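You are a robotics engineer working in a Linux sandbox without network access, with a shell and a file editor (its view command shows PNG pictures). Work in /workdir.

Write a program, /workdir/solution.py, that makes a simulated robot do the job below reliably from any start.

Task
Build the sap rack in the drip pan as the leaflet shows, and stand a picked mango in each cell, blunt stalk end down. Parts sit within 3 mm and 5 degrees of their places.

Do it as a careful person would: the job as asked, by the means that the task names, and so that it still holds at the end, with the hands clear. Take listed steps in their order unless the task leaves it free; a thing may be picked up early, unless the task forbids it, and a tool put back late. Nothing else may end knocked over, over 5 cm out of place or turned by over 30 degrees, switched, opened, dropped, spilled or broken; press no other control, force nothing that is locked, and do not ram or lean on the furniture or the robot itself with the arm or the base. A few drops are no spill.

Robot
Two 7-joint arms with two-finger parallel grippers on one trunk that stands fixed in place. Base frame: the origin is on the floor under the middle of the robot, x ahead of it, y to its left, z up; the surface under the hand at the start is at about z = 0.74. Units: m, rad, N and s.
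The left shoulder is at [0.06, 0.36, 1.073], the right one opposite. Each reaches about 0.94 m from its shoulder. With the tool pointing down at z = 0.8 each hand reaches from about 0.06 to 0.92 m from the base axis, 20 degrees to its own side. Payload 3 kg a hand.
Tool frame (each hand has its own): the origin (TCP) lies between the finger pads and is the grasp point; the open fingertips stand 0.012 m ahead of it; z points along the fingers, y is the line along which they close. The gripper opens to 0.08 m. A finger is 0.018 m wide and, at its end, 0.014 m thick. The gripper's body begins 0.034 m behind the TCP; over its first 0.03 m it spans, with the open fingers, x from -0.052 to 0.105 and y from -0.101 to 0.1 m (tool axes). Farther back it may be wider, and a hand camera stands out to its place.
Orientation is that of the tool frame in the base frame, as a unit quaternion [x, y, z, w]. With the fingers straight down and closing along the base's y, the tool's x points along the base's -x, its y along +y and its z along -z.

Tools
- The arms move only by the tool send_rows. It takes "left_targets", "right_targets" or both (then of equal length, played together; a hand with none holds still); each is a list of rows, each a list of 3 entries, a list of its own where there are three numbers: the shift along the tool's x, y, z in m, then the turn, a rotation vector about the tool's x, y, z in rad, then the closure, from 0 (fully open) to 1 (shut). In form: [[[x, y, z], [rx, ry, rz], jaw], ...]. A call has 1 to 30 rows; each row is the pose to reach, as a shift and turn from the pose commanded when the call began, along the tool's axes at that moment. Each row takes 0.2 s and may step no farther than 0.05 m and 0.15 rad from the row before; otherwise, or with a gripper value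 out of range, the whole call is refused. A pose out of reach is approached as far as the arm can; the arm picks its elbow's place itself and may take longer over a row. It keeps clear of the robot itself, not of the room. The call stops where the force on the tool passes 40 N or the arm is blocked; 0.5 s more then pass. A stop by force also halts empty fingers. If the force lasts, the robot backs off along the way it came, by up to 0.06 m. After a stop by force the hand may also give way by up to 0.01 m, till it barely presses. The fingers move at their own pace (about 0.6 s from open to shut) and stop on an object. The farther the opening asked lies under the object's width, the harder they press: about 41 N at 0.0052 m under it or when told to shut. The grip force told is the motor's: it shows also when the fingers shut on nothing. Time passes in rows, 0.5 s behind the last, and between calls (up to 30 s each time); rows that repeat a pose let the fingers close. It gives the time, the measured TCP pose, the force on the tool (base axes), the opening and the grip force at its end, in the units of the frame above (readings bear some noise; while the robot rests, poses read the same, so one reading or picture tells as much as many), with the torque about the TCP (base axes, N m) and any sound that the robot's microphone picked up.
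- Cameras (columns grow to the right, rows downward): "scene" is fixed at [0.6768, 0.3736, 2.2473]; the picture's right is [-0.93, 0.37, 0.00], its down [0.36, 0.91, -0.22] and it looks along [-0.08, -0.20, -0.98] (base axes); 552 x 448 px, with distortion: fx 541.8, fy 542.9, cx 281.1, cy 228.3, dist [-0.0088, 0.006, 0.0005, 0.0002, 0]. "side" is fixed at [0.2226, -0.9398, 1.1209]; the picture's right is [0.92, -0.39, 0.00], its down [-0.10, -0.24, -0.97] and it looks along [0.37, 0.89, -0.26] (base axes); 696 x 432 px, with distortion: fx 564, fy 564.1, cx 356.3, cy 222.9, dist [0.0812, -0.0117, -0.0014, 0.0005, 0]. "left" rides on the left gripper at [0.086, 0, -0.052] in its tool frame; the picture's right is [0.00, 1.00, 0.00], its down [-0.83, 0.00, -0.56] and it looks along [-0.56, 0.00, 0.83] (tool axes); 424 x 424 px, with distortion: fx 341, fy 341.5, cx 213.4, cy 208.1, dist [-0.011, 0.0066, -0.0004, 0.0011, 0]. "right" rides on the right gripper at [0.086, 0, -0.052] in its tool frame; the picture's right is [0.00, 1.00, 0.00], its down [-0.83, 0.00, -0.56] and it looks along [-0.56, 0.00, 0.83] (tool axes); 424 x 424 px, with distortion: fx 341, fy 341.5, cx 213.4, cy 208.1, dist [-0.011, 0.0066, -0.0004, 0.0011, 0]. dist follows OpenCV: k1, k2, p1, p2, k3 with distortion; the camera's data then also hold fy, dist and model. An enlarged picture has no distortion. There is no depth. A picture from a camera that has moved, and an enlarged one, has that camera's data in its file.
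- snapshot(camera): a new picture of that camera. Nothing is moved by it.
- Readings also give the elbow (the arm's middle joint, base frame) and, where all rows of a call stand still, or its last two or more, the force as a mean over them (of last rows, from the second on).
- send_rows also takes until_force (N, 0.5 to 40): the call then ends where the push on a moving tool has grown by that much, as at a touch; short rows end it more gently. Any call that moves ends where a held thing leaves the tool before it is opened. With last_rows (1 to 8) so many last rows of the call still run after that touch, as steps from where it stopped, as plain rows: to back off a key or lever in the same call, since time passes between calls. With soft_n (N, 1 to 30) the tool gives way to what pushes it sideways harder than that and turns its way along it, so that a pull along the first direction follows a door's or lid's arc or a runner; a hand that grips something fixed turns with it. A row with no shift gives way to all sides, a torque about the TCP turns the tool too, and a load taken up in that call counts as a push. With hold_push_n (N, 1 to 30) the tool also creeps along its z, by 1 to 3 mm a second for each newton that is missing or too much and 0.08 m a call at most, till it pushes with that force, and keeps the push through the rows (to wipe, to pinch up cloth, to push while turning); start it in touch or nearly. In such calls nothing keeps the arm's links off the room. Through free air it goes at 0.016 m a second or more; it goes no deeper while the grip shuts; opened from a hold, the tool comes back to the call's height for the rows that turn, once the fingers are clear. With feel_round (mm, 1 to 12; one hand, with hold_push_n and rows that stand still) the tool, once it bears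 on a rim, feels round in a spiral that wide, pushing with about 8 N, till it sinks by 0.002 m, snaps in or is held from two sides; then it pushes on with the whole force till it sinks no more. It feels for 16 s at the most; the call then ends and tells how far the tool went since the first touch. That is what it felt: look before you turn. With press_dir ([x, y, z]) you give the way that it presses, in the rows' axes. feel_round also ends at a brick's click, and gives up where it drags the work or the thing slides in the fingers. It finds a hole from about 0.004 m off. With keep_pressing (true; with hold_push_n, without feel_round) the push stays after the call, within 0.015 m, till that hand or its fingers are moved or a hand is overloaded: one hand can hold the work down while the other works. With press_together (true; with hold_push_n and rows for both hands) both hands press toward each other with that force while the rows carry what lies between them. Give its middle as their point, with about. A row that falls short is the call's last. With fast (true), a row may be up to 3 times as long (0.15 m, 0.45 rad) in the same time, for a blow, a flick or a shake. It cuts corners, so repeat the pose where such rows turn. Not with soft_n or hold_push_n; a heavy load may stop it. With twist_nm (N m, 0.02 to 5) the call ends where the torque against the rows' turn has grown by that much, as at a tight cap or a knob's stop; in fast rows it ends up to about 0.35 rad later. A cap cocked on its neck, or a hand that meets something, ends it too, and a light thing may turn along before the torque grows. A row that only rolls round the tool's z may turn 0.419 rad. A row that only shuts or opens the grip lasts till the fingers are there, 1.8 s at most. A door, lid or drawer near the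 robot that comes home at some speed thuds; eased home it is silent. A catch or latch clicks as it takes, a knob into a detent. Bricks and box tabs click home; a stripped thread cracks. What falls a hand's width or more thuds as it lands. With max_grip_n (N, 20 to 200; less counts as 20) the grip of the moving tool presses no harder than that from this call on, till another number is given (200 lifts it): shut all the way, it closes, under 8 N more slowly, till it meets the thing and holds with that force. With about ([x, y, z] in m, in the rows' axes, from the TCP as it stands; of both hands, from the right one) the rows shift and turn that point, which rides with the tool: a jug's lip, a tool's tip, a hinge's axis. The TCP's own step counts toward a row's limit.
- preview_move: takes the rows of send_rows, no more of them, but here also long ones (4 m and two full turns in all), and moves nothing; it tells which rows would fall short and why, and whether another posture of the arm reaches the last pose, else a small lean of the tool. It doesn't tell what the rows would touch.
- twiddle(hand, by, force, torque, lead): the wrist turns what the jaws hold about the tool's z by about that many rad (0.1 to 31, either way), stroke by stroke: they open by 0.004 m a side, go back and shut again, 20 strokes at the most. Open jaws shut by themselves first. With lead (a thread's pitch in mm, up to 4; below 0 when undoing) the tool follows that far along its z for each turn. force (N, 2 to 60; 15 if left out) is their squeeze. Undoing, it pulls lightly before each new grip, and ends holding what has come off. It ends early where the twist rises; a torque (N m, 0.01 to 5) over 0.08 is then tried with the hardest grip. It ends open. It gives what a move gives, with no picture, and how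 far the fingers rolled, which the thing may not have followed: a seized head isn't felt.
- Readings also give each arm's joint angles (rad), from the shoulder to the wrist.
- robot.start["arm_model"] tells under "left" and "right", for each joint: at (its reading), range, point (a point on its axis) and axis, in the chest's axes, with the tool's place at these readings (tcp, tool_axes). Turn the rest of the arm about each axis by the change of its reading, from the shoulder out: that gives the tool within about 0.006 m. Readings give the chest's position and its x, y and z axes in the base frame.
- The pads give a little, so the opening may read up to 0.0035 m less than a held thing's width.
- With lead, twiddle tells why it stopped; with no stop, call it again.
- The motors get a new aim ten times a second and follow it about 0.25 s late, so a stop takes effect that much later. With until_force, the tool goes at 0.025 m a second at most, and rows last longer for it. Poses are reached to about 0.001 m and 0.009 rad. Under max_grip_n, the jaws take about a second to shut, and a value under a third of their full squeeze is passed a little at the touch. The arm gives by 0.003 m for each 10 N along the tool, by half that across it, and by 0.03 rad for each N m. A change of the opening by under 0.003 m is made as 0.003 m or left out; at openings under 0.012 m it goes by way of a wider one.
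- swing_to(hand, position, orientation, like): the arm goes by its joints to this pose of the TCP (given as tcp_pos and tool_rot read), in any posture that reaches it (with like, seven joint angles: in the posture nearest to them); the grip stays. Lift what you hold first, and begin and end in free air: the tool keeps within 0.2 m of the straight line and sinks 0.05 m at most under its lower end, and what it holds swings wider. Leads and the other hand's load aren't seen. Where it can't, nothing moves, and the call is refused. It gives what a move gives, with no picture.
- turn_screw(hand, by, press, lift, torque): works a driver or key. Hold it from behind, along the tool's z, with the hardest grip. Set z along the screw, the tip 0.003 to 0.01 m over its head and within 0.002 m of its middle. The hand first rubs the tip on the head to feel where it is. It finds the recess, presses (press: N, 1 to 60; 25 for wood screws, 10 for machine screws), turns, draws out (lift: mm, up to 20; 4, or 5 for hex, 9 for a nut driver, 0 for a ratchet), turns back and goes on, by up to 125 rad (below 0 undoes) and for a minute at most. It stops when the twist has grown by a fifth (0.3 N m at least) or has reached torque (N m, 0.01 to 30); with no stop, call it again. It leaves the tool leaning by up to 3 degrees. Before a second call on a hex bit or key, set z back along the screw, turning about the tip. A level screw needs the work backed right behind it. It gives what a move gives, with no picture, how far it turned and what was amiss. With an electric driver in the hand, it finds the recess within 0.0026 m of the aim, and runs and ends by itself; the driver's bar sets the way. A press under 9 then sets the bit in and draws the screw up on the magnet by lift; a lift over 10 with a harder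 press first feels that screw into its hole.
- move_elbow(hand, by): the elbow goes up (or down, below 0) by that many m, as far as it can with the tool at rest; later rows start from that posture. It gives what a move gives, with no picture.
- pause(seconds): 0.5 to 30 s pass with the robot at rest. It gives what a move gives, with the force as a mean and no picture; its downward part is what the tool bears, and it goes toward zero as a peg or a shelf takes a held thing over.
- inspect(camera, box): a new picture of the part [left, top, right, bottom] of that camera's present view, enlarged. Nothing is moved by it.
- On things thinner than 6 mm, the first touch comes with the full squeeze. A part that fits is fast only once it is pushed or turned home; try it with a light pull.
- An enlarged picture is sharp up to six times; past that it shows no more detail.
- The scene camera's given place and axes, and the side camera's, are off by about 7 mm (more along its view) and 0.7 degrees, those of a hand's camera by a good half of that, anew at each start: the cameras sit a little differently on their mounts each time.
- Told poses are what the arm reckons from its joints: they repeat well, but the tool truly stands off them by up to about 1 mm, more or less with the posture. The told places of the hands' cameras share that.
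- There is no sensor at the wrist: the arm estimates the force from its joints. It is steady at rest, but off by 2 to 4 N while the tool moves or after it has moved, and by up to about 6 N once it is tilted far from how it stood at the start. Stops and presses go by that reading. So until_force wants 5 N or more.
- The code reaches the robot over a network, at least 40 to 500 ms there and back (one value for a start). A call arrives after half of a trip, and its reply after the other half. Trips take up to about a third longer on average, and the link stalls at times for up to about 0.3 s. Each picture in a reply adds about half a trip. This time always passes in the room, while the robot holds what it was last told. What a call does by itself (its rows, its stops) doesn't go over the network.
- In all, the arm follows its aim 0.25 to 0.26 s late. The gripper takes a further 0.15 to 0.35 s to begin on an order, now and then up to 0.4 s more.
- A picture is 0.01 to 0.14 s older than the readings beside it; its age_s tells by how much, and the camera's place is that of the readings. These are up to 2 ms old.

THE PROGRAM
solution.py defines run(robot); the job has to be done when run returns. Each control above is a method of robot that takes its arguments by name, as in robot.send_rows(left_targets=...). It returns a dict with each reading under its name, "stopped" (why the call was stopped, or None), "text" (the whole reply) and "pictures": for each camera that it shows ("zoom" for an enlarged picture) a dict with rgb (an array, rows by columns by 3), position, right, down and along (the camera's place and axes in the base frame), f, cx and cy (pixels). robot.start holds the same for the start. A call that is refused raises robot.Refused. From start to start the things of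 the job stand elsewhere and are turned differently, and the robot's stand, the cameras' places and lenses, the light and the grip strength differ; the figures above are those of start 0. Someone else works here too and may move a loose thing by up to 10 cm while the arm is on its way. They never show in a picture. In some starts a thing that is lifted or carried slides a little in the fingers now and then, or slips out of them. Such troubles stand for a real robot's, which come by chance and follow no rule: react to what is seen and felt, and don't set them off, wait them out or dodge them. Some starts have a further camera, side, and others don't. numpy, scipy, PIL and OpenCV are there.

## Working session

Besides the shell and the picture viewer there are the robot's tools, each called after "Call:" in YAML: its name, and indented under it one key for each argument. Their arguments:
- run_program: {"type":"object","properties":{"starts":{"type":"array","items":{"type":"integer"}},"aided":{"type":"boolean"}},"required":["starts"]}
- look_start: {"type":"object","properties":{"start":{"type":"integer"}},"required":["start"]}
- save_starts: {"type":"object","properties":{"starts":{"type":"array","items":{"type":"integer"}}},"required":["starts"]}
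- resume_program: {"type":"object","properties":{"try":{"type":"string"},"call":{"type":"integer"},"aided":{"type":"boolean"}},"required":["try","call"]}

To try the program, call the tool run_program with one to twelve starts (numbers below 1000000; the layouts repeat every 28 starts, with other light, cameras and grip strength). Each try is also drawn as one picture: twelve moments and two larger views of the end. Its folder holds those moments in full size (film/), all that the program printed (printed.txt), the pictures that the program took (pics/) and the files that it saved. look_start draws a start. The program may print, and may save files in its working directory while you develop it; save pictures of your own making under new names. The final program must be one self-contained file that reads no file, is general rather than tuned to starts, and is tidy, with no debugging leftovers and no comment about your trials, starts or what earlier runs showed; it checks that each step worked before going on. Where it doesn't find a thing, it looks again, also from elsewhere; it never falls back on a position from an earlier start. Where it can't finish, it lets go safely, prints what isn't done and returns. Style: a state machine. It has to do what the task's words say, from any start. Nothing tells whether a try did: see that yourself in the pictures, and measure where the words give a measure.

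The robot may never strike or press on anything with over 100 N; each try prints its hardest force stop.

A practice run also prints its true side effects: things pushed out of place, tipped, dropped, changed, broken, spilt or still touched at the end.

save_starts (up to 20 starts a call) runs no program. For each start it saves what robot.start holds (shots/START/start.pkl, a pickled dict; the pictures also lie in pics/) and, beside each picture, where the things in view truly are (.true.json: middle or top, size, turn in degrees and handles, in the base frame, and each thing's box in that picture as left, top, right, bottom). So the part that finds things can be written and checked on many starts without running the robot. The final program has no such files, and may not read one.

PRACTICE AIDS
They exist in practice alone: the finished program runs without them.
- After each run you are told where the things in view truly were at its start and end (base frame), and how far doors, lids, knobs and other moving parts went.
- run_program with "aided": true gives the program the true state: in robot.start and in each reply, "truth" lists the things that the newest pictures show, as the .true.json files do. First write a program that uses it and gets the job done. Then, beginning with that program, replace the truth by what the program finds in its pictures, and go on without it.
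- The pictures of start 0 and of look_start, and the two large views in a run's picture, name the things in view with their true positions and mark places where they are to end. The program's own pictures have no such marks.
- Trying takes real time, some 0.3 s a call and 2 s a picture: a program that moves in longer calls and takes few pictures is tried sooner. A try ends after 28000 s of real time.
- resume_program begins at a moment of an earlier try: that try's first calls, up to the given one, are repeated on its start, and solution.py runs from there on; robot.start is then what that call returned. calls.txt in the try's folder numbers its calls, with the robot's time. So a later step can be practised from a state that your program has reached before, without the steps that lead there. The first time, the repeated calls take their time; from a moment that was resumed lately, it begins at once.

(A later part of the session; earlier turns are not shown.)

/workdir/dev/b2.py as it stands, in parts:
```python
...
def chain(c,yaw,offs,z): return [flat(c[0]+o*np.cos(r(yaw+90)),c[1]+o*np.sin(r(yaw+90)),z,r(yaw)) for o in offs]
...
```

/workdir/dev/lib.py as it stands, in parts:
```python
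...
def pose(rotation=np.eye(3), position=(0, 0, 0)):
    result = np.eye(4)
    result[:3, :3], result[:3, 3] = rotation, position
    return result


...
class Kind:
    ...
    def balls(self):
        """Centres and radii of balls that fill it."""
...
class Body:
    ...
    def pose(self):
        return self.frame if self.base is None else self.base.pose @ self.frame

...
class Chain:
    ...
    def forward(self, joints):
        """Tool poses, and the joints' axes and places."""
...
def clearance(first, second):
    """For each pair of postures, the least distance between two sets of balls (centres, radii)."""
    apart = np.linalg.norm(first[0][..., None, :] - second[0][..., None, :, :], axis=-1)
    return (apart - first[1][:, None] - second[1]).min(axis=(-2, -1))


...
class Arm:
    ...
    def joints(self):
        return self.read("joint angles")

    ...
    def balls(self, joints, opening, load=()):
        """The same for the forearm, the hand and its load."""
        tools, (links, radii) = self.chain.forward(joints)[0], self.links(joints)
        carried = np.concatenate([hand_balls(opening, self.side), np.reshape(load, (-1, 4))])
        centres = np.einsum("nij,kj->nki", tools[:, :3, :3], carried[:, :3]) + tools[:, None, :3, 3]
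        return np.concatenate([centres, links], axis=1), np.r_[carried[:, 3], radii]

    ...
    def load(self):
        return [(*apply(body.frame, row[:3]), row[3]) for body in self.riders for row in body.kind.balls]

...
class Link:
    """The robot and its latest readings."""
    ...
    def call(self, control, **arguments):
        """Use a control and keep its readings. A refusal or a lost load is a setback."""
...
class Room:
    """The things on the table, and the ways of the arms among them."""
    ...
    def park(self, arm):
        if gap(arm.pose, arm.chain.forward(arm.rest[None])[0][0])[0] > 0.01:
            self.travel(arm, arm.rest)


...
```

Call:
run_program:
  starts: [20,21,22,23,24,25,26,27]
  aided: false

```text
start 20: the program ran to its end; ended at 974 s after 661 calls; force stops 0; side effects: none; picture: runs/042_start20/film.png
truly, at the start (base frame, m): drip pan middle [0.495, 0.075, 0.753], turned 166.0 degrees; end plate middle [0.532, -0.234, 0.795], turned 5.0 degrees; end plate middle [0.536, -0.276, 0.795], turned 5.0 degrees; cell divider middle [0.521, -0.108, 0.766], turned 5.0 degrees; cell divider middle [0.525, -0.15, 0.766], turned 5.0 degrees; cell divider middle [0.529, -0.192, 0.766], turned 5.0 degrees; bearer rod middle [0.595, 0.393, 0.761], turned -87.0 degrees; side rail middle [0.68, 0.397, 0.766], turned -87.0 degrees; bearer rod middle [0.637, 0.395, 0.761], turned -87.0 degrees; side rail middle [0.722, 0.399, 0.766], turned -87.0 degrees; picked mango middle [0.667, -0.165, 0.763], turned -11.0 degrees; picked mango middle [0.689, -0.264, 0.763], turned -5.0 degrees; picked mango middle [0.578, -0.365, 0.763], turned 4.0 degrees; picked mango middle [0.717, 0.119, 0.763], turned -89.0 degrees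; rail rest middle [0.659, 0.396, 0.751], turned -87.0 degrees; leaflet middle [0.912, -0.009, 0.873], turned -79.0 degrees
truly, at the end (base frame, m): drip pan middle [0.495, 0.075, 0.753], turned 166.0 degrees; end plate middle [0.629, 0.04, 0.792], turned 76.0 degrees; end plate middle [0.361, 0.109, 0.792], turned 76.0 degrees; cell divider middle [0.562, 0.058, 0.822], turned 76.0 degrees; cell divider middle [0.495, 0.075, 0.822], turned 76.0 degrees; cell divider middle [0.428, 0.092, 0.822], turned 76.0 degrees; bearer rod middle [0.499, 0.092, 0.784], turned -14.0 degrees; side rail middle [0.487, 0.041, 0.821], turned -14.0 degrees; bearer rod middle [0.491, 0.057, 0.784], turned -14.0 degrees; side rail middle [0.504, 0.108, 0.822], turned -14.0 degrees; picked mango middle [0.456, 0.087, 0.839], turned -9.0 degrees; picked mango middle [0.599, 0.053, 0.841], turned -66.0 degrees; picked mango middle [0.389, 0.103, 0.839], turned -1.0 degrees; picked mango middle [0.529, 0.069, 0.838], turned -76.0 degrees
grasp: a thing has slipped out of the fingers
The rack is built and the mangoes stand in it.

start 21: the program ran to its end; ended at 887 s after 613 calls; force stops 0; side effects: none; picture: runs/042_start21/film.png
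truly, at the start (base frame, m): drip pan middle [0.544, 0.008, 0.753], turned -110.0 degrees; end plate middle [0.473, -0.371, 0.795], turned -13.0 degrees; end plate middle [0.463, -0.412, 0.795], turned -13.0 degrees; cell divider middle [0.502, -0.249, 0.766], turned -13.0 degrees; cell divider middle [0.492, -0.29, 0.766], turned -13.0 degrees; cell divider middle [0.482, -0.33, 0.766], turned -13.0 degrees; bearer rod middle [0.624, 0.372, 0.761], turned -109.0 degrees; side rail middle [0.704, 0.344, 0.766], turned -109.0 degrees; bearer rod middle [0.663, 0.358, 0.761], turned -109.0 degrees; side rail middle [0.743, 0.331, 0.766], turned -109.0 degrees; picked mango middle [0.687, -0.24, 0.763], turned -8.0 degrees; picked mango middle [0.711, -0.332, 0.763], turned 2.0 degrees; picked mango middle [0.63, -0.451, 0.763], turned -9.0 degrees; picked mango middle [0.731, -0.106, 0.763], turned -92.0 degrees; rail rest middle [0.684, 0.351, 0.751], turned -109.0 degrees; plate stand middle [0.482, -0.33, 0.75], turned -103.0 degrees
truly, at the end (base frame, m): drip pan middle [0.544, 0.008, 0.753], turned -110.0 degrees; end plate middle [0.497, -0.122, 0.792], turned 160.0 degrees; end plate middle [0.59, 0.138, 0.792], turned 160.0 degrees; cell divider middle [0.52, -0.057, 0.822], turned -20.0 degrees; cell divider middle [0.544, 0.008, 0.822], turned 160.0 degrees; cell divider middle [0.567, 0.073, 0.822], turned 160.0 degrees; bearer rod middle [0.56, 0.002, 0.784], turned -110.0 degrees; side rail middle [0.576, -0.004, 0.821], turned -110.0 degrees; bearer rod middle [0.527, 0.014, 0.784], turned -110.0 degrees; side rail middle [0.511, 0.02, 0.822], turned -110.0 degrees; picked mango middle [0.533, -0.021, 0.837], turned -102.0 degrees; picked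 mango middle [0.51, -0.088, 0.838], turned -77.0 degrees; picked mango middle [0.558, 0.042, 0.839], turned -86.0 degrees; picked mango middle [0.573, 0.106, 0.841], turned -20.0 degrees
The rack is built and the mangoes stand in it.

start 22: the program ran to its end; ended at 832 s after 570 calls; force stops 0; side effects: none; picture: runs/042_start22/film.png
truly, at the start (base frame, m): drip pan middle [0.437, 0.149, 0.753], turned 179.0 degrees; end plate middle [0.523, -0.188, 0.795], turned 8.0 degrees; end plate middle [0.529, -0.23, 0.795], turned 8.0 degrees; cell divider middle [0.506, -0.063, 0.766], turned 8.0 degrees; cell divider middle [0.512, -0.105, 0.766], turned 8.0 degrees; cell divider middle [0.517, -0.147, 0.766], turned 8.0 degrees; bearer rod middle [0.406, 0.446, 0.761], turned -88.0 degrees; side rail middle [0.49, 0.448, 0.766], turned -88.0 degrees; bearer rod middle [0.448, 0.447, 0.761], turned -88.0 degrees; side rail middle [0.532, 0.449, 0.766], turned -88.0 degrees; picked mango middle [0.715, -0.125, 0.763], turned -2.0 degrees; picked mango middle [0.673, -0.22, 0.763], turned 3.0 degrees; picked mango middle [0.572, -0.353, 0.763], turned 22.0 degrees; picked mango middle [0.718, 0.03, 0.763], turned -83.0 degrees; plate stand middle [0.517, -0.147, 0.75], turned -82.0 degrees; rail rest middle [0.469, 0.447, 0.751], turned -88.0 degrees
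truly, at the end (base frame, m): drip pan middle [0.437, 0.149, 0.753], turned 179.0 degrees; end plate middle [0.299, 0.15, 0.792], turned -91.0 degrees; end plate middle [0.575, 0.147, 0.792], turned 89.0 degrees; cell divider middle [0.506, 0.149, 0.821], turned 89.0 degrees; cell divider middle [0.437, 0.149, 0.821], turned 90.0 degrees; cell divider middle [0.368, 0.149, 0.822], turned 90.0 degrees; bearer rod middle [0.438, 0.166, 0.784], turned 0.0 degrees; side rail middle [0.437, 0.114, 0.821], turned 0.0 degrees; bearer rod middle [0.437, 0.131, 0.784], turned 0.0 degrees; side rail middle [0.437, 0.183, 0.821], turned 0.0 degrees; picked mango middle [0.542, 0.156, 0.839], turned -110.0 degrees; picked mango middle [0.471, 0.15, 0.84], turned 72.0 degrees; picked mango middle [0.327, 0.151, 0.839], turned 16.0 degrees; picked mango middle [0.396, 0.15, 0.839], turned 15.0 degrees
The rack is built and the mangoes stand in it.

start 23: the program ran to its end; ended at 920 s after 577 calls; force stops 0; side effects: none; picture: runs/042_start23/film.png
truly, at the start (base frame, m): drip pan middle [0.524, -0.066, 0.753], turned 18.0 degrees; end plate middle [0.618, -0.376, 0.795], turned 35.0 degrees; end plate middle [0.643, -0.411, 0.795], turned 35.0 degrees; cell divider middle [0.546, -0.273, 0.766], turned 35.0 degrees; cell divider middle [0.57, -0.308, 0.766], turned 35.0 degrees; cell divider middle [0.594, -0.342, 0.766], turned 35.0 degrees; bearer rod middle [0.59, 0.308, 0.761], turned -79.0 degrees; side rail middle [0.673, 0.324, 0.766], turned -79.0 degrees; bearer rod middle [0.632, 0.316, 0.761], turned -79.0 degrees; side rail middle [0.715, 0.332, 0.766], turned -79.0 degrees; picked mango middle [0.797, -0.265, 0.763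], turned 12.0 degrees; picked mango middle [0.779, -0.369, 0.763], turned -18.0 degrees; picked mango middle [0.778, -0.499, 0.763], turned 18.0 degrees; picked mango middle [0.767, -0.126, 0.763], turned -78.0 degrees; rail rest middle [0.653, 0.32, 0.751], turned -79.0 degrees; plate stand middle [0.594, -0.342, 0.75], turned -55.0 degrees
truly, at the end (base frame, m): drip pan middle [0.524, -0.066, 0.753], turned 18.0 degrees; end plate middle [0.654, -0.022, 0.792], turned 108.0 degrees; end plate middle [0.392, -0.11, 0.792], turned 108.0 degrees; cell divider middle [0.523, -0.065, 0.821], turned 109.0 degrees; cell divider middle [0.589, -0.043, 0.821], turned 109.0 degrees; cell divider middle [0.458, -0.088, 0.821], turned 108.0 degrees; bearer rod middle [0.53, -0.082, 0.784], turned -161.0 degrees; side rail middle [0.534, -0.098, 0.821], turned -161.0 degrees; bearer rod middle [0.517, -0.049, 0.784], turned -161.0 degrees; side rail middle [0.513, -0.033, 0.821], turned -161.0 degrees; picked mango middle [0.493, -0.077, 0.838], turned -157.0 degrees; picked mango middle [0.561, -0.052, 0.838], turned -150.0 degrees; picked mango middle [0.427, -0.099, 0.838], turned -66.0 degrees; picked mango middle [0.623, -0.023, 0.837], turned -97.0 degrees
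The rack is built and the mangoes stand in it.

start 24: the program ran to its end; ended at 1080 s after 616 calls; force stops 0; side effects: none; picture: runs/042_start24/film.png
truly, at the start (base frame, m): drip pan middle [0.591, 0.156, 0.753], turned -99.0 degrees; end plate middle [0.485, -0.221, 0.795], turned -29.0 degrees; end plate middle [0.465, -0.257, 0.795], turned -29.0 degrees; cell divider middle [0.547, -0.111, 0.766], turned -29.0 degrees; cell divider middle [0.527, -0.148, 0.766], turned -29.0 degrees; cell divider middle [0.506, -0.184, 0.766], turned -29.0 degrees; bearer rod middle [0.603, 0.53, 0.761], turned -93.0 degrees; side rail middle [0.687, 0.526, 0.766], turned -93.0 degrees; bearer rod middle [0.645, 0.528, 0.761], turned -93.0 degrees; side rail middle [0.729, 0.524, 0.766], turned -93.0 degrees; picked mango middle [0.764, -0.029, 0.763], turned 8.0 degrees; picked mango middle [0.755, -0.133, 0.763], turned 3.0 degrees; picked mango middle [0.691, -0.293, 0.763], turned 3.0 degrees; picked mango middle [0.745, 0.167, 0.763], turned -100.0 degrees; plate stand middle [0.506, -0.184, 0.75], turned -119.0 degrees; rail rest middle [0.666, 0.527, 0.751], turned -93.0 degrees
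truly, at the end (base frame, m): drip pan middle [0.591, 0.156, 0.753], turned -99.0 degrees; end plate middle [0.612, 0.292, 0.792], turned -9.0 degrees; end plate middle [0.569, 0.019, 0.792], turned 171.0 degrees; cell divider middle [0.591, 0.155, 0.822], turned -9.0 degrees; cell divider middle [0.601, 0.224, 0.822], turned -9.0 degrees; cell divider middle [0.58, 0.087, 0.822], turned -9.0 degrees; bearer rod middle [0.608, 0.152, 0.784], turned -99.0 degrees; side rail middle [0.625, 0.15, 0.822], turned -99.0 degrees; bearer rod middle [0.573, 0.159, 0.784], turned -99.0 degrees; side rail middle [0.556, 0.161, 0.822], turned -99.0 degrees; picked mango middle [0.601, 0.257, 0.841], turned -7.0 degrees; picked mango middle [0.597, 0.189, 0.84], turned -20.0 degrees; picked mango middle [0.579, 0.05, 0.841], turned 160.0 degrees; picked mango middle [0.588, 0.121, 0.839], turned -111.0 degrees
The rack is built and the mangoes stand in it.

start 25: the program ran to its end; ended at 832 s after 605 calls; force stops 0; side effects: none; picture: runs/042_start25/film.png
truly, at the start (base frame, m): drip pan middle [0.453, 0.008, 0.753], turned -32.0 degrees; end plate middle [0.503, -0.307, 0.795], turned -17.0 degrees; end plate middle [0.491, -0.347, 0.795], turned -17.0 degrees; cell divider middle [0.538, -0.186, 0.766], turned -17.0 degrees; cell divider middle [0.526, -0.226, 0.766], turned -17.0 degrees; cell divider middle [0.515, -0.266, 0.766], turned -17.0 degrees; bearer rod middle [0.58, 0.434, 0.761], turned -99.0 degrees; side rail middle [0.663, 0.421, 0.766], turned -99.0 degrees; bearer rod middle [0.621, 0.428, 0.761], turned -99.0 degrees; side rail middle [0.705, 0.415, 0.766], turned -99.0 degrees; picked mango middle [0.724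, -0.162, 0.763], turned 12.0 degrees; picked mango middle [0.676, -0.266, 0.763], turned -6.0 degrees; picked mango middle [0.767, -0.367, 0.763], turned 4.0 degrees; picked mango middle [0.7, 0.094, 0.763], turned -66.0 degrees; plate stand middle [0.515, -0.266, 0.75], turned -107.0 degrees; rail rest middle [0.643, 0.424, 0.751], turned -99.0 degrees
truly, at the end (base frame, m): drip pan middle [0.453, 0.008, 0.753], turned -32.0 degrees; end plate middle [0.336, 0.081, 0.792], turned 58.0 degrees; end plate middle [0.57, -0.065, 0.792], turned 58.0 degrees; cell divider middle [0.394, 0.045, 0.822], turned 58.0 degrees; cell divider middle [0.511, -0.028, 0.822], turned 58.0 degrees; cell divider middle [0.452, 0.008, 0.822], turned 58.0 degrees; bearer rod middle [0.463, 0.022, 0.784], turned -32.0 degrees; side rail middle [0.471, 0.037, 0.822], turned -32.0 degrees; bearer rod middle [0.445, -0.008, 0.784], turned -32.0 degrees; side rail middle [0.434, -0.021, 0.821], turned -32.0 degrees; picked mango middle [0.545, -0.044, 0.841], turned -130.0 degrees; picked mango middle [0.419, 0.031, 0.839], turned -22.0 degrees; picked mango middle [0.482, -0.006, 0.839], turned -42.0 degrees; picked mango middle [0.367, 0.064, 0.84], turned 19.0 degrees
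The rack is built and the mangoes stand in it.

start 26: the program ran to its end; ended at 898 s after 605 calls; force stops 0; side effects: none; picture: runs/042_start26/film.png
truly, at the start (base frame, m): drip pan middle [0.583, 0.016, 0.753], turned 17.0 degrees; end plate middle [0.527, -0.329, 0.795], turned -1.0 degrees; end plate middle [0.526, -0.371, 0.795], turned -1.0 degrees; cell divider middle [0.529, -0.203, 0.766], turned -1.0 degrees; cell divider middle [0.529, -0.245, 0.766], turned -1.0 degrees; cell divider middle [0.528, -0.287, 0.766], turned -1.0 degrees; bearer rod middle [0.524, 0.344, 0.761], turned -109.0 degrees; side rail middle [0.604, 0.317, 0.766], turned -109.0 degrees; bearer rod middle [0.564, 0.331, 0.761], turned -109.0 degrees; side rail middle [0.644, 0.303, 0.766], turned -109.0 degrees; picked mango middle [0.859, -0.266, 0.763], turned 35.0 degrees; picked mango middle [0.689, -0.269, 0.763], turned -16.0 degrees; picked mango middle [0.814, -0.455, 0.763], turned -23.0 degrees; picked mango middle [0.855, 0.036, 0.763], turned -107.0 degrees; plate stand middle [0.528, -0.287, 0.75], turned -91.0 degrees; rail rest middle [0.584, 0.324, 0.751], turned -109.0 degrees
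truly, at the end (base frame, m): drip pan middle [0.583, 0.016, 0.753], turned 17.0 degrees; end plate middle [0.715, 0.056, 0.792], turned 107.0 degrees; end plate middle [0.451, -0.025, 0.792], turned 107.0 degrees; cell divider middle [0.648, 0.036, 0.821], turned 107.0 degrees; cell divider middle [0.583, 0.016, 0.821], turned 107.0 degrees; cell divider middle [0.517, -0.004, 0.821], turned 107.0 degrees; bearer rod middle [0.59, -0.001, 0.784], turned -163.0 degrees; side rail middle [0.593, -0.017, 0.821], turned -163.0 degrees; bearer rod middle [0.579, 0.033, 0.784], turned -163.0 degrees; side rail middle [0.572, 0.049, 0.821], turned -163.0 degrees; picked mango middle [0.486, -0.015, 0.838], turned 115.0 degrees; picked mango middle [0.621, 0.026, 0.838], turned -166.0 degrees; picked mango middle [0.551, 0.014, 0.838], turned -101.0 degrees; picked mango middle [0.675, 0.046, 0.839], turned 28.0 degrees
The rack is built and the mangoes stand in it.

start 27: the program ran to its end; ended at 798 s after 524 calls; force stops 0; side effects: none; picture: runs/042_start27/film.png
truly, at the start (base frame, m): drip pan middle [0.433, 0.12, 0.753], turned -161.0 degrees; end plate middle [0.414, -0.194, 0.795], turned 12.0 degrees; end plate middle [0.422, -0.235, 0.795], turned 12.0 degrees; cell divider middle [0.388, -0.07, 0.766], turned 12.0 degrees; cell divider middle [0.396, -0.112, 0.766], turned 12.0 degrees; cell divider middle [0.405, -0.153, 0.766], turned 12.0 degrees; bearer rod middle [0.623, 0.395, 0.761], turned -76.0 degrees; side rail middle [0.705, 0.415, 0.766], turned -76.0 degrees; bearer rod middle [0.663, 0.405, 0.761], turned -76.0 degrees; side rail middle [0.746, 0.425, 0.766], turned -76.0 degrees; picked mango middle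 [0.668, -0.094, 0.763], turned -14.0 degrees; picked mango middle [0.719, -0.212, 0.763], turned -6.0 degrees; picked mango middle [0.568, -0.325, 0.763], turned 24.0 degrees; picked mango middle [0.724, 0.068, 0.763], turned -60.0 degrees; plate stand middle [0.405, -0.153, 0.75], turned -78.0 degrees
truly, at the end (base frame, m): drip pan middle [0.433, 0.12, 0.753], turned -161.0 degrees; end plate middle [0.303, 0.075, 0.792], turned 109.0 degrees; end plate middle [0.564, 0.165, 0.792], turned 109.0 degrees; cell divider middle [0.499, 0.143, 0.821], turned 109.0 degrees; cell divider middle [0.369, 0.098, 0.821], turned 109.0 degrees; cell divider middle [0.433, 0.121, 0.821], turned 109.0 degrees; bearer rod middle [0.428, 0.137, 0.784], turned 19.0 degrees; side rail middle [0.445, 0.088, 0.821], turned -161.0 degrees; bearer rod middle [0.439, 0.103, 0.784], turned -161.0 degrees; side rail middle [0.422, 0.153, 0.821], turned 19.0 degrees; picked mango middle [0.338, 0.086, 0.838], turned 152.0 degrees; picked mango middle [0.719, -0.212, 0.763], turned -6.0 degrees; picked mango middle [0.568, -0.325, 0.763], turned 24.0 degrees; picked mango middle [0.724, 0.068, 0.763], turned -60.0 degrees; plate stand middle [0.405, -0.153, 0.75], turned -78.0 degrees
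grasp: a thing has slipped out of the fingers
check: swing_to was refused: it found no way there; nothing moved
survey: swing_to was refused: it found no way there; nothing moved
survey: swing_to was refused: it found no way there; nothing moved
survey: swing_to was refused: it found no way there; nothing moved
survey: swing_to was refused: it found no way there; nothing moved
survey: swing_to was refused: it found no way there; nothing moved
survey: swing_to was refused: it found no way there; nothing moved
survey: swing_to was refused: it found no way there; nothing moved
survey: swing_to was refused: it found no way there; nothing moved
survey: swing_to was refused: it found no way there; nothing moved
survey: swing_to was refused: it found no way there; nothing moved
survey: swing_to was refused: it found no way there; nothing moved
Not seen in place: mango, mango, mango.
```

```bash
cd /workdir; cp -r src /tmp/src_042; ls runs/042_start27; tail -70 runs/042_start27/calls.txt | cut -c1-330
```

```text
calls.txt
film
film.png
pics
printed.txt
solution.py
410 661.5 s send_rows
411 663.0 s send_rows
412 665.0 s send_rows
413 666.9 s send_rows
414 669.5 s swing_to
415 670.4 s send_rows
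416 671.6 s send_rows
417 674.7 s swing_to
418 676.7 s swing_to
419 676.9 s inspect
420 677.3 s inspect
421 679.4 s send_rows
422 679.6 s inspect
423 680.0 s inspect
424 681.6 s send_rows
425 682.5 s send_rows
426 683.5 s send_rows
427 687.6 s send_rows
428 689.1 s send_rows
429 691.6 s send_rows
430 693.2 s send_rows
431 693.4 s inspect
432 693.8 s inspect
433 696.1 s swing_to
434 698.9 s swing_to
435 700.5 s swing_to
436 700.7 s inspect
437 719.4 s send_rows
438 722.3 s swing_to
439 724.3 s swing_to
440 725.2 s send_rows
441 725.4 s inspect
442 727.2 s send_rows
443 727.4 s inspect
444 728.5 s send_rows
445 729.4 s send_rows
446 730.4 s send_rows
447 732.7 s send_rows
448 733.7 s send_rows
449 734.6 s send_rows
450 735.6 s send_rows
451 737.9 s send_rows
452 739.7 s send_rows
453 741.6 s send_rows
454 742.9 s swing_to
455 745.0 s swing_to
456 747.0 s swing_to
457 748.1 s swing_to
458 749.0 s send_rows
459 750.2 s send_rows
460 752.8 s swing_to
461 755.1 s swing_to
462 760.3 s swing_to
463 760.5 s inspect
464 761.0 s inspect
465 763.6 s send_rows
466 763.8 s inspect
467 764.2 s inspect
468 766.1 s send_rows
469 767.0 s send_rows
470 768.0 s send_rows
471 774.2 s send_rows
472 775.5 s send_rows
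473 778.0 s send_rows
474 779.5 s send_rows
475 779.8 s inspect
476 780.1 s inspect
477 782.2 s swing_to
478 794.1 s swing_to
479 797.5 s swing_to
```

View /workdir/runs/042_start27/film.png

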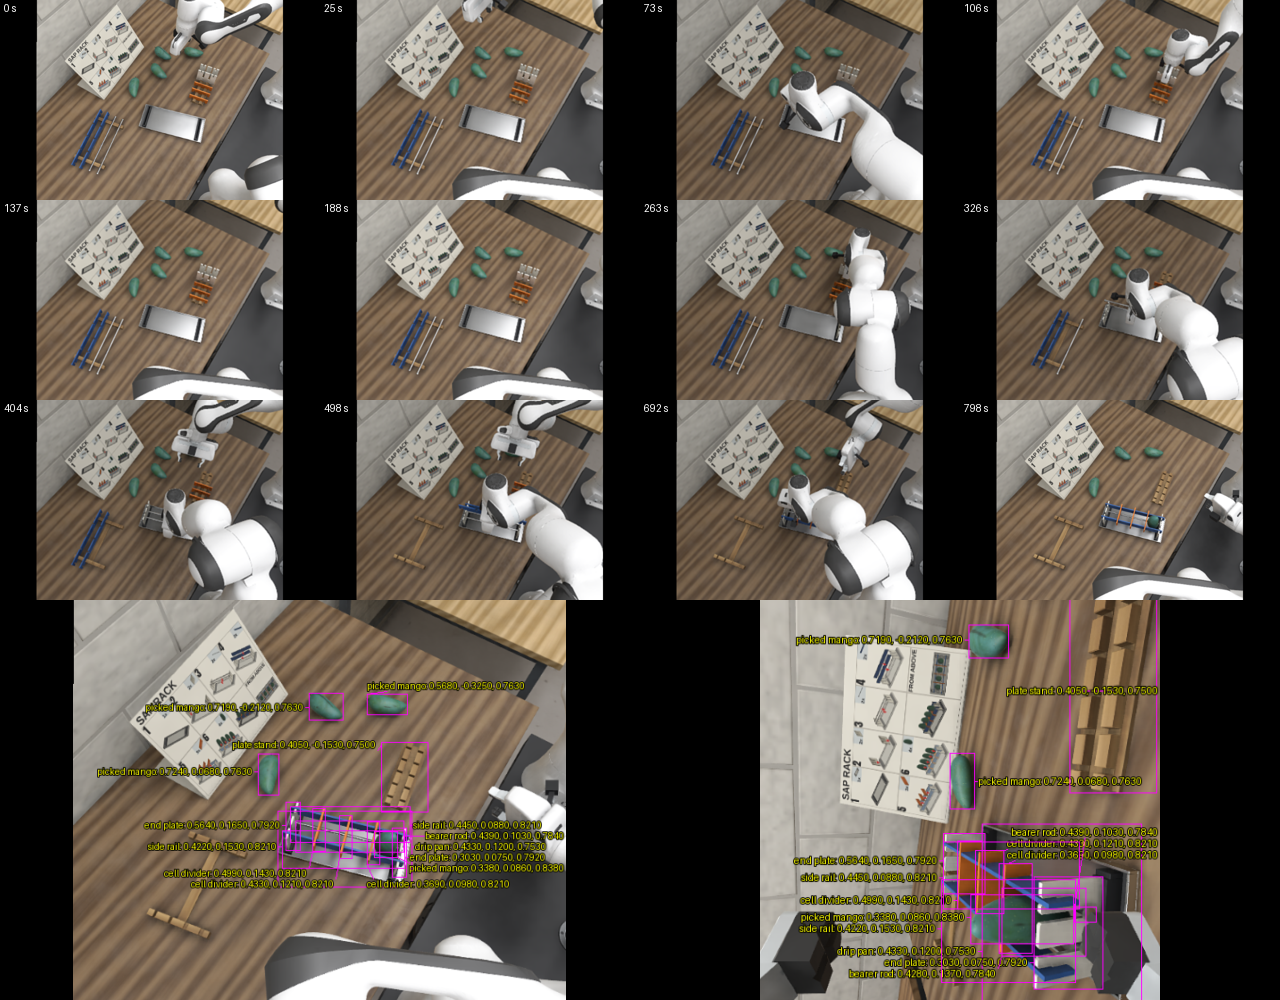

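```bash
cd /workdir; cat dev/res.py; cat > dev/x9.py <<'E'


def run(robot):
    np.set_printoptions(precision=3, suppress=True, linewidth=200)
    import pickle
    pickle.dump({k: v for k, v in robot.start.items() if k != 'pictures'}, open('start.pkl', 'wb'))
    print({k: v for k, v in robot.start.items() if k not in ('pictures', 'text', 'arm_model')})
    print('arm_model' in robot.start)
E
cat dev/x9.py > /tmp/x9.py; (echo "import numpy as np"; cat dev/x9.py) > solution.py
```

```text
# ---- practice only: go on from the state before fit RES_FIT of run RES_RUN
_run0 = run
def run(robot):
    st, _ = _pickle.load(open(f'/workdir/runs/{RES_RUN}/log.pkl', 'rb')); F = _pickle.load(open(f'/workdir/runs/{RES_RUN}/fits.pkl', 'rb'))[RES_FIT]
    now = robot.start; robot.start = {**st, **{k: v for k, v in now.items() if k != 'pictures'}}
    K = {k.name: k for k in LEAFLET_ORDER + FIXTURES}
    init = Job.__init__
    def _init(self, robot):
        init(self, robot); arms = {a.name: a for a in self.arms}
        for a in self.arms: a.mount, a.cast = F['arms'][a.name]
        B = [Body(K[k], f) for k, f, _, _ in F['bodies']]
        for b, (_, _, base, seat) in zip(B, F['bodies']):
            b.seat = seat
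            if base is not None: b.base = arms[base] if isinstance(base, str) else B[base]; b.base.riders.append(b)
        self.room.bodies = B; self.calibrated = True
    Job.__init__ = _init
    _run0(robot)
```

Call:
resume_program:
  try: "042_start27"
  call: 477

```text
start 27: the program ran to its end; ended at 779 s after 0 calls; force stops 0; side effects: none; picture: runs/043_start27/film.png
truly, at the start (base frame, m): drip pan middle [0.433, 0.12, 0.753], turned -161.0 degrees; end plate middle [0.414, -0.194, 0.795], turned 12.0 degrees; end plate middle [0.422, -0.235, 0.795], turned 12.0 degrees; cell divider middle [0.388, -0.07, 0.766], turned 12.0 degrees; cell divider middle [0.396, -0.112, 0.766], turned 12.0 degrees; cell divider middle [0.405, -0.153, 0.766], turned 12.0 degrees; bearer rod middle [0.623, 0.395, 0.761], turned -76.0 degrees; side rail middle [0.705, 0.415, 0.766], turned -76.0 degrees; bearer rod middle [0.663, 0.405, 0.761], turned -76.0 degrees; side rail middle [0.746, 0.425, 0.766], turned -76.0 degrees; picked mango middle [0.668, -0.094, 0.763], turned -14.0 degrees; picked mango middle [0.719, -0.212, 0.763], turned -6.0 degrees; picked mango middle [0.568, -0.325, 0.763], turned 24.0 degrees; picked mango middle [0.724, 0.068, 0.763], turned -60.0 degrees; plate stand middle [0.405, -0.153, 0.75], turned -78.0 degrees
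truly, at the end (base frame, m): drip pan middle [0.433, 0.12, 0.753], turned -161.0 degrees; end plate middle [0.303, 0.075, 0.792], turned 109.0 degrees; end plate middle [0.564, 0.165, 0.792], turned 109.0 degrees; cell divider middle [0.499, 0.143, 0.821], turned 109.0 degrees; cell divider middle [0.369, 0.098, 0.821], turned 109.0 degrees; cell divider middle [0.433, 0.121, 0.821], turned 109.0 degrees; bearer rod middle [0.428, 0.137, 0.784], turned 19.0 degrees; side rail middle [0.445, 0.088, 0.821], turned -161.0 degrees; bearer rod middle [0.439, 0.103, 0.784], turned -161.0 degrees; side rail middle [0.422, 0.153, 0.821], turned 19.0 degrees; picked mango middle [0.338, 0.086, 0.838], turned 153.0 degrees; picked mango middle [0.719, -0.212, 0.763], turned -6.0 degrees; picked mango middle [0.568, -0.325, 0.763], turned 24.0 degrees; picked mango middle [0.724, 0.068, 0.763], turned -60.0 degrees; plate stand middle [0.405, -0.153, 0.75], turned -78.0 degrees
{'stopped': None, 'time': 779.3, 'left_tcp_pos': [0.3373, 0.0833, 0.9875], 'left_tool_rot': [0.631, -0.435, -0.495, -0.409], 'left_force': [-0.1, -0.7, 0.1], 'left_wrist_torque': [-0.03, -0.41, 0.13], 'left_gripper_width': 0.0591, 'left_grip_force': 0.1, 'left_joint angles': [0.75, 0.508, 0.262, 1.831, -0.408, 2.201, -3.231], 'left_elbow': [0.2091, 0.1919, 1.31], 'right_tcp_pos': [0.1747, -0.0671, 0.9908], 'right_tool_rot': [-0.568, 0.57, -0.511, 0.304], 'right_force': [-0.6, 0.8, 0.8], 'right_wrist_torque': [0.03, 0.12, -0.1], 'right_gripper_width': 0.08, 'right_grip_force': 0.1, 'right_joint angles': [1.182, -0.241, 0.609, 2.761, -0.951, 1.459, 0.749], 'right_elbow': [0.0128, -0.351, 1.396], 'chest position': [0.0, -0.0001, 1.073], 'chest axes': [[1.0, 0.0, 0.0], [0.0, 1.0, 0.0001], [0.0, -0.0001, 1.0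]]}
True
```

```bash
cd /workdir; cat runs/042_start27/calls.txt | head -5; cat > dev/x9.py <<'E'


def run(robot):
    np.set_printoptions(precision=3, suppress=True, linewidth=200)
    import pickle
    st, _ = pickle.load(open('/workdir/runs/041_start97/log.pkl', 'rb'))
    now = robot.start
    robot.start = {**now, 'pictures': st['pictures']}
    link = Link(robot); arm = link.arms[0]
    print(arm.joints, arm.rest, arm.chain.low, arm.chain.high)
    _, axes, points = arm.chain.forward(arm.joints[None]); print(points[0])
    for f in np.linspace(0, 1, 9):
        q = arm.joints + f * (arm.rest - arm.joints)
        t, _, p = arm.chain.forward(q[None]); print(f, t[0, :3, 3], 'wrist', p[0, 5], 'elbow', p[0, 3])
    def sw(joints):
        tool = arm.chain.forward(joints[None])[0][0]
        try:
            r = link.call("swing_to", hand=arm.name, position=tool[:3, 3].tolist(), orientation=Rotation.from_matrix(tool[:3, :3]).as_quat().tolist(), like=joints.tolist())
            print('ok', arm.joints, r['stopped']); return True
        except NoWay as e: print(e); return False
    q0 = arm.joints
    for f in (1, .5, .25, .1, .03):
        print(f, end=' ')
        if sw(q0 + f * (arm.rest - q0)): break
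    for j in range(7):
        for s in (-0.1, 0.1):
            q0 = arm.joints
            print(j, s, end=' ')
            if sw(q0 + s * np.eye(7)[j]):
                print('   back', end=' '); sw(q0)
E
cat dev/lib.py dev/x9.py > solution.py
```

```text
1 2.5 s swing_to
2 4.0 s send_rows
3 6.3 s swing_to
4 6.5 s inspect
5 9.1 s swing_to
```

Call:
resume_program:
  try: "042_start27"
  call: 477

```text
start 27: the program ran to its end; ended at 816 s after 29 calls; force stops 0; side effects: none; picture: runs/044_start27/film.png
truly, at the start (base frame, m): drip pan middle [0.433, 0.12, 0.753], turned -161.0 degrees; end plate middle [0.414, -0.194, 0.795], turned 12.0 degrees; end plate middle [0.422, -0.235, 0.795], turned 12.0 degrees; cell divider middle [0.388, -0.07, 0.766], turned 12.0 degrees; cell divider middle [0.396, -0.112, 0.766], turned 12.0 degrees; cell divider middle [0.405, -0.153, 0.766], turned 12.0 degrees; bearer rod middle [0.623, 0.395, 0.761], turned -76.0 degrees; side rail middle [0.705, 0.415, 0.766], turned -76.0 degrees; bearer rod middle [0.663, 0.405, 0.761], turned -76.0 degrees; side rail middle [0.746, 0.425, 0.766], turned -76.0 degrees; picked mango middle [0.668, -0.094, 0.763], turned -14.0 degrees; picked mango middle [0.719, -0.212, 0.763], turned -6.0 degrees; picked mango middle [0.568, -0.325, 0.763], turned 24.0 degrees; picked mango middle [0.724, 0.068, 0.763], turned -60.0 degrees; plate stand middle [0.405, -0.153, 0.75], turned -78.0 degrees
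truly, at the end (base frame, m): drip pan middle [0.433, 0.12, 0.753], turned -161.0 degrees; end plate middle [0.303, 0.075, 0.792], turned 109.0 degrees; end plate middle [0.564, 0.165, 0.792], turned 109.0 degrees; cell divider middle [0.499, 0.143, 0.821], turned 109.0 degrees; cell divider middle [0.369, 0.098, 0.821], turned 109.0 degrees; cell divider middle [0.433, 0.121, 0.821], turned 109.0 degrees; bearer rod middle [0.428, 0.137, 0.784], turned 19.0 degrees; side rail middle [0.445, 0.088, 0.821], turned -161.0 degrees; bearer rod middle [0.439, 0.103, 0.784], turned -161.0 degrees; side rail middle [0.422, 0.153, 0.821], turned 19.0 degrees; picked mango middle [0.338, 0.086, 0.838], turned 153.0 degrees; picked mango middle [0.719, -0.212, 0.763], turned -6.0 degrees; picked mango middle [0.568, -0.325, 0.763], turned 24.0 degrees; picked mango middle [0.724, 0.068, 0.763], turned -60.0 degrees; plate stand middle [0.405, -0.153, 0.75], turned -78.0 degrees
16   1.027] wrist [ 0.17  -0.076  1.188] elbow [ 0.005 -0.366  1.395]
0.375 [ 0.346 -0.224  1.047] wrist [ 0.248 -0.124  1.223] elbow [-0.007 -0.37   1.393]
0.5 [ 0.372 -0.294  1.068] wrist [ 0.305 -0.195  1.258] elbow [-0.023 -0.368  1.389]
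0.625 [ 0.381 -0.368  1.091] wrist [ 0.334 -0.282  1.294] elbow [-0.04  -0.36   1.384]
0.75 [ 0.372 -0.443  1.117] wrist [ 0.33  -0.375  1.328] elbow [-0.058 -0.344  1.377]
0.875 [ 0.346 -0.515  1.147] wrist [ 0.294 -0.46   1.359] elbow [-0.073 -0.32   1.369]
1.0 [ 0.3  -0.58  1.18] wrist [ 0.229 -0.528  1.387] elbow [-0.082 -0.289  1.359]
1 ok [-0.538 -0.757 -0.15   2.461 -0.099  1.435 -0.635] None
0 -0.1 ok [-0.616 -0.757 -0.166  2.459 -0.11   1.438 -0.623] None
   back ok [-0.541 -0.756 -0.145  2.461 -0.099  1.436 -0.634] None
0 0.1 ok [-0.429 -0.757 -0.152  2.461 -0.105  1.438 -0.627] None
   back ok [-0.539 -0.757 -0.147  2.461 -0.098  1.436 -0.635] None
1 -0.1 ok [-0.539 -0.855 -0.147  2.461 -0.094  1.436 -0.635] None
   back ok [-0.532 -0.759 -0.15   2.461 -0.101  1.436 -0.63 ] None
1 0.1 ok [-0.525 -0.661 -0.155  2.464 -0.105  1.433 -0.625] None
   back ok [-0.527 -0.761 -0.15   2.461 -0.105  1.436 -0.625] None
2 -0.1 ok [-0.527 -0.763 -0.25   2.463 -0.105  1.435 -0.628] None
   back ok [-0.527 -0.761 -0.148  2.461 -0.106  1.435 -0.625] None
2 0.1 ok [-0.529 -0.763 -0.044  2.463 -0.106  1.435 -0.623] None
   back ok [-0.524 -0.761 -0.152  2.459 -0.105  1.436 -0.623] None
3 -0.1 ok [-0.522 -0.761 -0.152  2.358 -0.108  1.436 -0.618] None
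   back ok [-0.515 -0.768 -0.157  2.464 -0.11   1.433 -0.621] None
3 0.1 ok [-0.511 -0.77  -0.159  2.564 -0.112  1.433 -0.616] None
   back ok [-0.508 -0.77  -0.161  2.464 -0.113  1.433 -0.618] None
4 -0.1 ok [-0.51  -0.773 -0.159  2.468 -0.213  1.431 -0.614] None
   back ok [-0.504 -0.77  -0.161  2.463 -0.117  1.435 -0.614] None
4 0.1 ok [-0.513 -0.771 -0.154  2.466 -0.016  1.433 -0.614] None
   back ok [-0.504 -0.768 -0.161  2.461 -0.112  1.436 -0.616] None
5 -0.1 ok [-0.499 -0.77  -0.162  2.461 -0.113  1.339 -0.611] None
   back ok [-0.501 -0.768 -0.161  2.459 -0.113  1.438 -0.613] None
5 0.1 ok [-0.504 -0.77  -0.157  2.459 -0.113  1.536 -0.613] None
   back ok [-0.497 -0.768 -0.161  2.459 -0.115  1.438 -0.609] None
6 -0.1 ok [-0.494 -0.768 -0.161  2.459 -0.115  1.436 -0.705] None
   back ok [-0.497 -0.768 -0.159  2.459 -0.115  1.436 -0.607] None
6 0.1 ok [-0.522 -0.764 -0.14   2.459 -0.101  1.435 -0.52 ] None
   back ok [-0.494 -0.766 -0.161  2.459 -0.115  1.436 -0.606] None
```

```bash
cd /workdir; head -20 runs/044_start27/printed.txt; cat runs/044_start27/calls.txt | sed -n 474,482p
```

```text
[ 1.189 -0.243  0.602  2.763 -0.951  1.459  0.75 ] [-0.539 -0.757 -0.149  2.462 -0.103  1.432 -0.633] [-2.862 -1.728 -2.862  0.55  -2.862 -0.576 -3.648] [2.862 1.728 2.862 3.037 2.862 3.124 2.077]
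[[ 0.06  -0.36   1.073]
 [ 0.06  -0.36   1.073]
 [ 0.032 -0.43   1.38 ]
 [ 0.013 -0.352  1.396]
 [-0.007 -0.071  1.123]
 [-0.007 -0.071  1.123]
 [ 0.082 -0.044  1.021]]
0.0 [ 0.175 -0.068  0.991] wrist [-0.007 -0.071  1.123] elbow [ 0.013 -0.352  1.396]
0.125 [ 0.246 -0.106  1.009] wrist [ 0.081 -0.058  1.154] elbow [ 0.012 -0.359  1.396]
0.25 [ 0.304 -0.16   1.027] wrist [ 0.17  -0.076  1.188] elbow [ 0.005 -0.366  1.395]
0.375 [ 0.346 -0.224  1.047] wrist [ 0.248 -0.124  1.223] elbow [-0.007 -0.37   1.393]
0.5 [ 0.372 -0.294  1.068] wrist [ 0.305 -0.195  1.258] elbow [-0.023 -0.368  1.389]
0.625 [ 0.381 -0.368  1.091] wrist [ 0.334 -0.282  1.294] elbow [-0.04  -0.36   1.384]
0.75 [ 0.372 -0.443  1.117] wrist [ 0.33  -0.375  1.328] elbow [-0.058 -0.344  1.377]
0.875 [ 0.346 -0.515  1.147] wrist [ 0.294 -0.46   1.359] elbow [-0.073 -0.32   1.369]
1.0 [ 0.3  -0.58  1.18] wrist [ 0.229 -0.528  1.387] elbow [-0.082 -0.289  1.359]
1 ok [-0.538 -0.757 -0.15   2.461 -0.099  1.435 -0.635] None
0 -0.1 ok [-0.616 -0.757 -0.166  2.459 -0.11   1.438 -0.623] None
   back ok [-0.541 -0.756 -0.145  2.461 -0.099  1.436 -0.634] None
474 779.5 s send_rows
475 779.8 s inspect
476 780.1 s inspect
477 779.0 s swing_to
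478 785.6 s swing_to
479 786.6 s swing_to
480 787.7 s swing_to
481 788.9 s swing_to
482 790.0 s swing_to
```

Call:
resume_program:
  try: "042_start27"
  call: 479

```text
start 27: the program ran to its end; ended at 820 s after 29 calls; force stops 0; side effects: none; picture: runs/045_start27/film.png
truly, at the start (base frame, m): drip pan middle [0.433, 0.12, 0.753], turned -161.0 degrees; end plate middle [0.414, -0.194, 0.795], turned 12.0 degrees; end plate middle [0.422, -0.235, 0.795], turned 12.0 degrees; cell divider middle [0.388, -0.07, 0.766], turned 12.0 degrees; cell divider middle [0.396, -0.112, 0.766], turned 12.0 degrees; cell divider middle [0.405, -0.153, 0.766], turned 12.0 degrees; bearer rod middle [0.623, 0.395, 0.761], turned -76.0 degrees; side rail middle [0.705, 0.415, 0.766], turned -76.0 degrees; bearer rod middle [0.663, 0.405, 0.761], turned -76.0 degrees; side rail middle [0.746, 0.425, 0.766], turned -76.0 degrees; picked mango middle [0.668, -0.094, 0.763], turned -14.0 degrees; picked mango middle [0.719, -0.212, 0.763], turned -6.0 degrees; picked mango middle [0.568, -0.325, 0.763], turned 24.0 degrees; picked mango middle [0.724, 0.068, 0.763], turned -60.0 degrees; plate stand middle [0.405, -0.153, 0.75], turned -78.0 degrees
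truly, at the end (base frame, m): drip pan middle [0.433, 0.12, 0.753], turned -161.0 degrees; end plate middle [0.303, 0.075, 0.792], turned 109.0 degrees; end plate middle [0.564, 0.165, 0.792], turned 109.0 degrees; cell divider middle [0.499, 0.143, 0.821], turned 109.0 degrees; cell divider middle [0.369, 0.098, 0.821], turned 109.0 degrees; cell divider middle [0.433, 0.121, 0.821], turned 109.0 degrees; bearer rod middle [0.428, 0.137, 0.784], turned 19.0 degrees; side rail middle [0.445, 0.088, 0.821], turned -161.0 degrees; bearer rod middle [0.439, 0.103, 0.784], turned -161.0 degrees; side rail middle [0.422, 0.153, 0.821], turned 19.0 degrees; picked mango middle [0.338, 0.086, 0.838], turned 153.0 degrees; picked mango middle [0.719, -0.212, 0.763], turned -6.0 degrees; picked mango middle [0.568, -0.325, 0.763], turned 24.0 degrees; picked mango middle [0.724, 0.068, 0.763], turned -60.0 degrees
16   1.027] wrist [ 0.17  -0.076  1.188] elbow [ 0.005 -0.366  1.395]
0.375 [ 0.346 -0.224  1.047] wrist [ 0.248 -0.124  1.223] elbow [-0.007 -0.37   1.393]
0.5 [ 0.371 -0.294  1.068] wrist [ 0.305 -0.195  1.258] elbow [-0.023 -0.368  1.389]
0.625 [ 0.38  -0.368  1.091] wrist [ 0.334 -0.282  1.294] elbow [-0.041 -0.36   1.384]
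0.75 [ 0.372 -0.443  1.117] wrist [ 0.33  -0.375  1.328] elbow [-0.058 -0.344  1.377]
0.875 [ 0.346 -0.515  1.147] wrist [ 0.294 -0.46   1.359] elbow [-0.073 -0.32   1.369]
1.0 [ 0.3  -0.58  1.18] wrist [ 0.229 -0.528  1.387] elbow [-0.082 -0.29   1.359]
1 ok [-0.536 -0.759 -0.15   2.463 -0.103  1.429 -0.632] None
0 -0.1 ok [-0.62  -0.761 -0.162  2.463 -0.11   1.431 -0.625] None
   back ok [-0.531 -0.757 -0.152  2.463 -0.106  1.429 -0.627] None
0 0.1 ok [-0.419 -0.757 -0.159  2.463 -0.113  1.431 -0.62 ] None
   back ok [-0.527 -0.757 -0.155  2.463 -0.106  1.429 -0.627] None
1 -0.1 ok [-0.529 -0.853 -0.154  2.461 -0.105  1.429 -0.627] None
   back ok [-0.52  -0.757 -0.161  2.463 -0.106  1.428 -0.623] None
1 0.1 ok [-0.513 -0.66  -0.168  2.464 -0.108  1.428 -0.62 ] None
   back ok [-0.515 -0.756 -0.162  2.461 -0.108  1.429 -0.62 ] None
2 -0.1 ok [-0.525 -0.752 -0.257  2.459 -0.099  1.429 -0.625] None
   back ok [-0.51  -0.757 -0.166  2.463 -0.112  1.428 -0.613] None
2 0.1 ok [-0.522 -0.757 -0.056  2.464 -0.106  1.424 -0.618] None
   back ok [-0.513 -0.757 -0.166  2.463 -0.106  1.428 -0.616] None
3 -0.1 ok [-0.51  -0.756 -0.168  2.361 -0.105  1.429 -0.611] None
   back ok [-0.504 -0.759 -0.173  2.464 -0.108  1.424 -0.614] None
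3 0.1 ok [-0.501 -0.757 -0.175  2.564 -0.108  1.424 -0.609] None
   back ok [-0.497 -0.756 -0.176  2.461 -0.11   1.426 -0.609] None
4 -0.1 ok [-0.489 -0.759 -0.182  2.463 -0.213  1.424 -0.604] None
   back ok [-0.506 -0.754 -0.169  2.459 -0.106  1.428 -0.611] None
4 0.1 ok [-0.499 -0.756 -0.171  2.461 -0.012  1.422 -0.604] None
   back ok [-0.52  -0.752 -0.157  2.459 -0.098  1.426 -0.618] None
5 -0.1 ok [-0.517 -0.752 -0.161  2.461 -0.098  1.325 -0.616] None
   back ok [-0.518 -0.756 -0.157  2.461 -0.098  1.424 -0.614] None
5 0.1 ok [-0.52  -0.756 -0.155  2.461 -0.098  1.522 -0.613] None
   back ok [-0.515 -0.752 -0.159  2.457 -0.099  1.426 -0.613] None
6 -0.1 ok [-0.515 -0.752 -0.159  2.457 -0.098  1.426 -0.71 ] None
   back ok [-0.511 -0.752 -0.161  2.457 -0.099  1.426 -0.609] None
6 0.1 ok [-0.538 -0.75  -0.141  2.459 -0.087  1.424 -0.518] None
   back ok [-0.508 -0.752 -0.162  2.457 -0.101  1.426 -0.609] None
```

```bash
cd /workdir; cat > dev/x9.py <<'E'


def run(robot):
    np.set_printoptions(precision=3, suppress=True, linewidth=200)
    import pickle
    st, _ = pickle.load(open('/workdir/runs/041_start97/log.pkl', 'rb'))
    now = robot.start
    robot.start = {**now, 'pictures': st['pictures']}
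    link = Link(robot); arm, left = link.arms
    print(arm.joints, arm.pose[:3, 3])
    def sw(arm, joints):
        tool = arm.chain.forward(joints[None])[0][0]
        try:
            t = link.readings['time']
            r = link.call("swing_to", hand=arm.name, position=tool[:3, 3].tolist(), orientation=Rotation.from_matrix(tool[:3, :3]).as_quat().tolist(), like=joints.tolist())
            print('ok', arm.joints, 'asked', joints, r['stopped'], round(r['time'] - t, 1)); return True
        except NoWay as e: print(str(e)[20:]); return False
    q0 = arm.joints
    room = Room(link.arms)
    for f in (.5, .25, .125, .06, .375, .625, .75):
        q = q0 + f * (arm.rest - q0)
        print(f, 'gap to left', clearance(arm.balls(q[None], .08), left.balls(left.joints[None], .06)).min().round(3), end=' ')
        if sw(arm, q): print('   back', end=' '); sw(arm, q0)
    room.park(left)
    for f in (.5, .25, .125, .06, .375, .625, .75):
        print(f, end=' ')
        if sw(arm, q0 + f * (arm.rest - q0)): print('   back', end=' '); sw(arm, q0)
E
cat dev/lib.py dev/x9.py > solution.py
```

```text
(no output)
```

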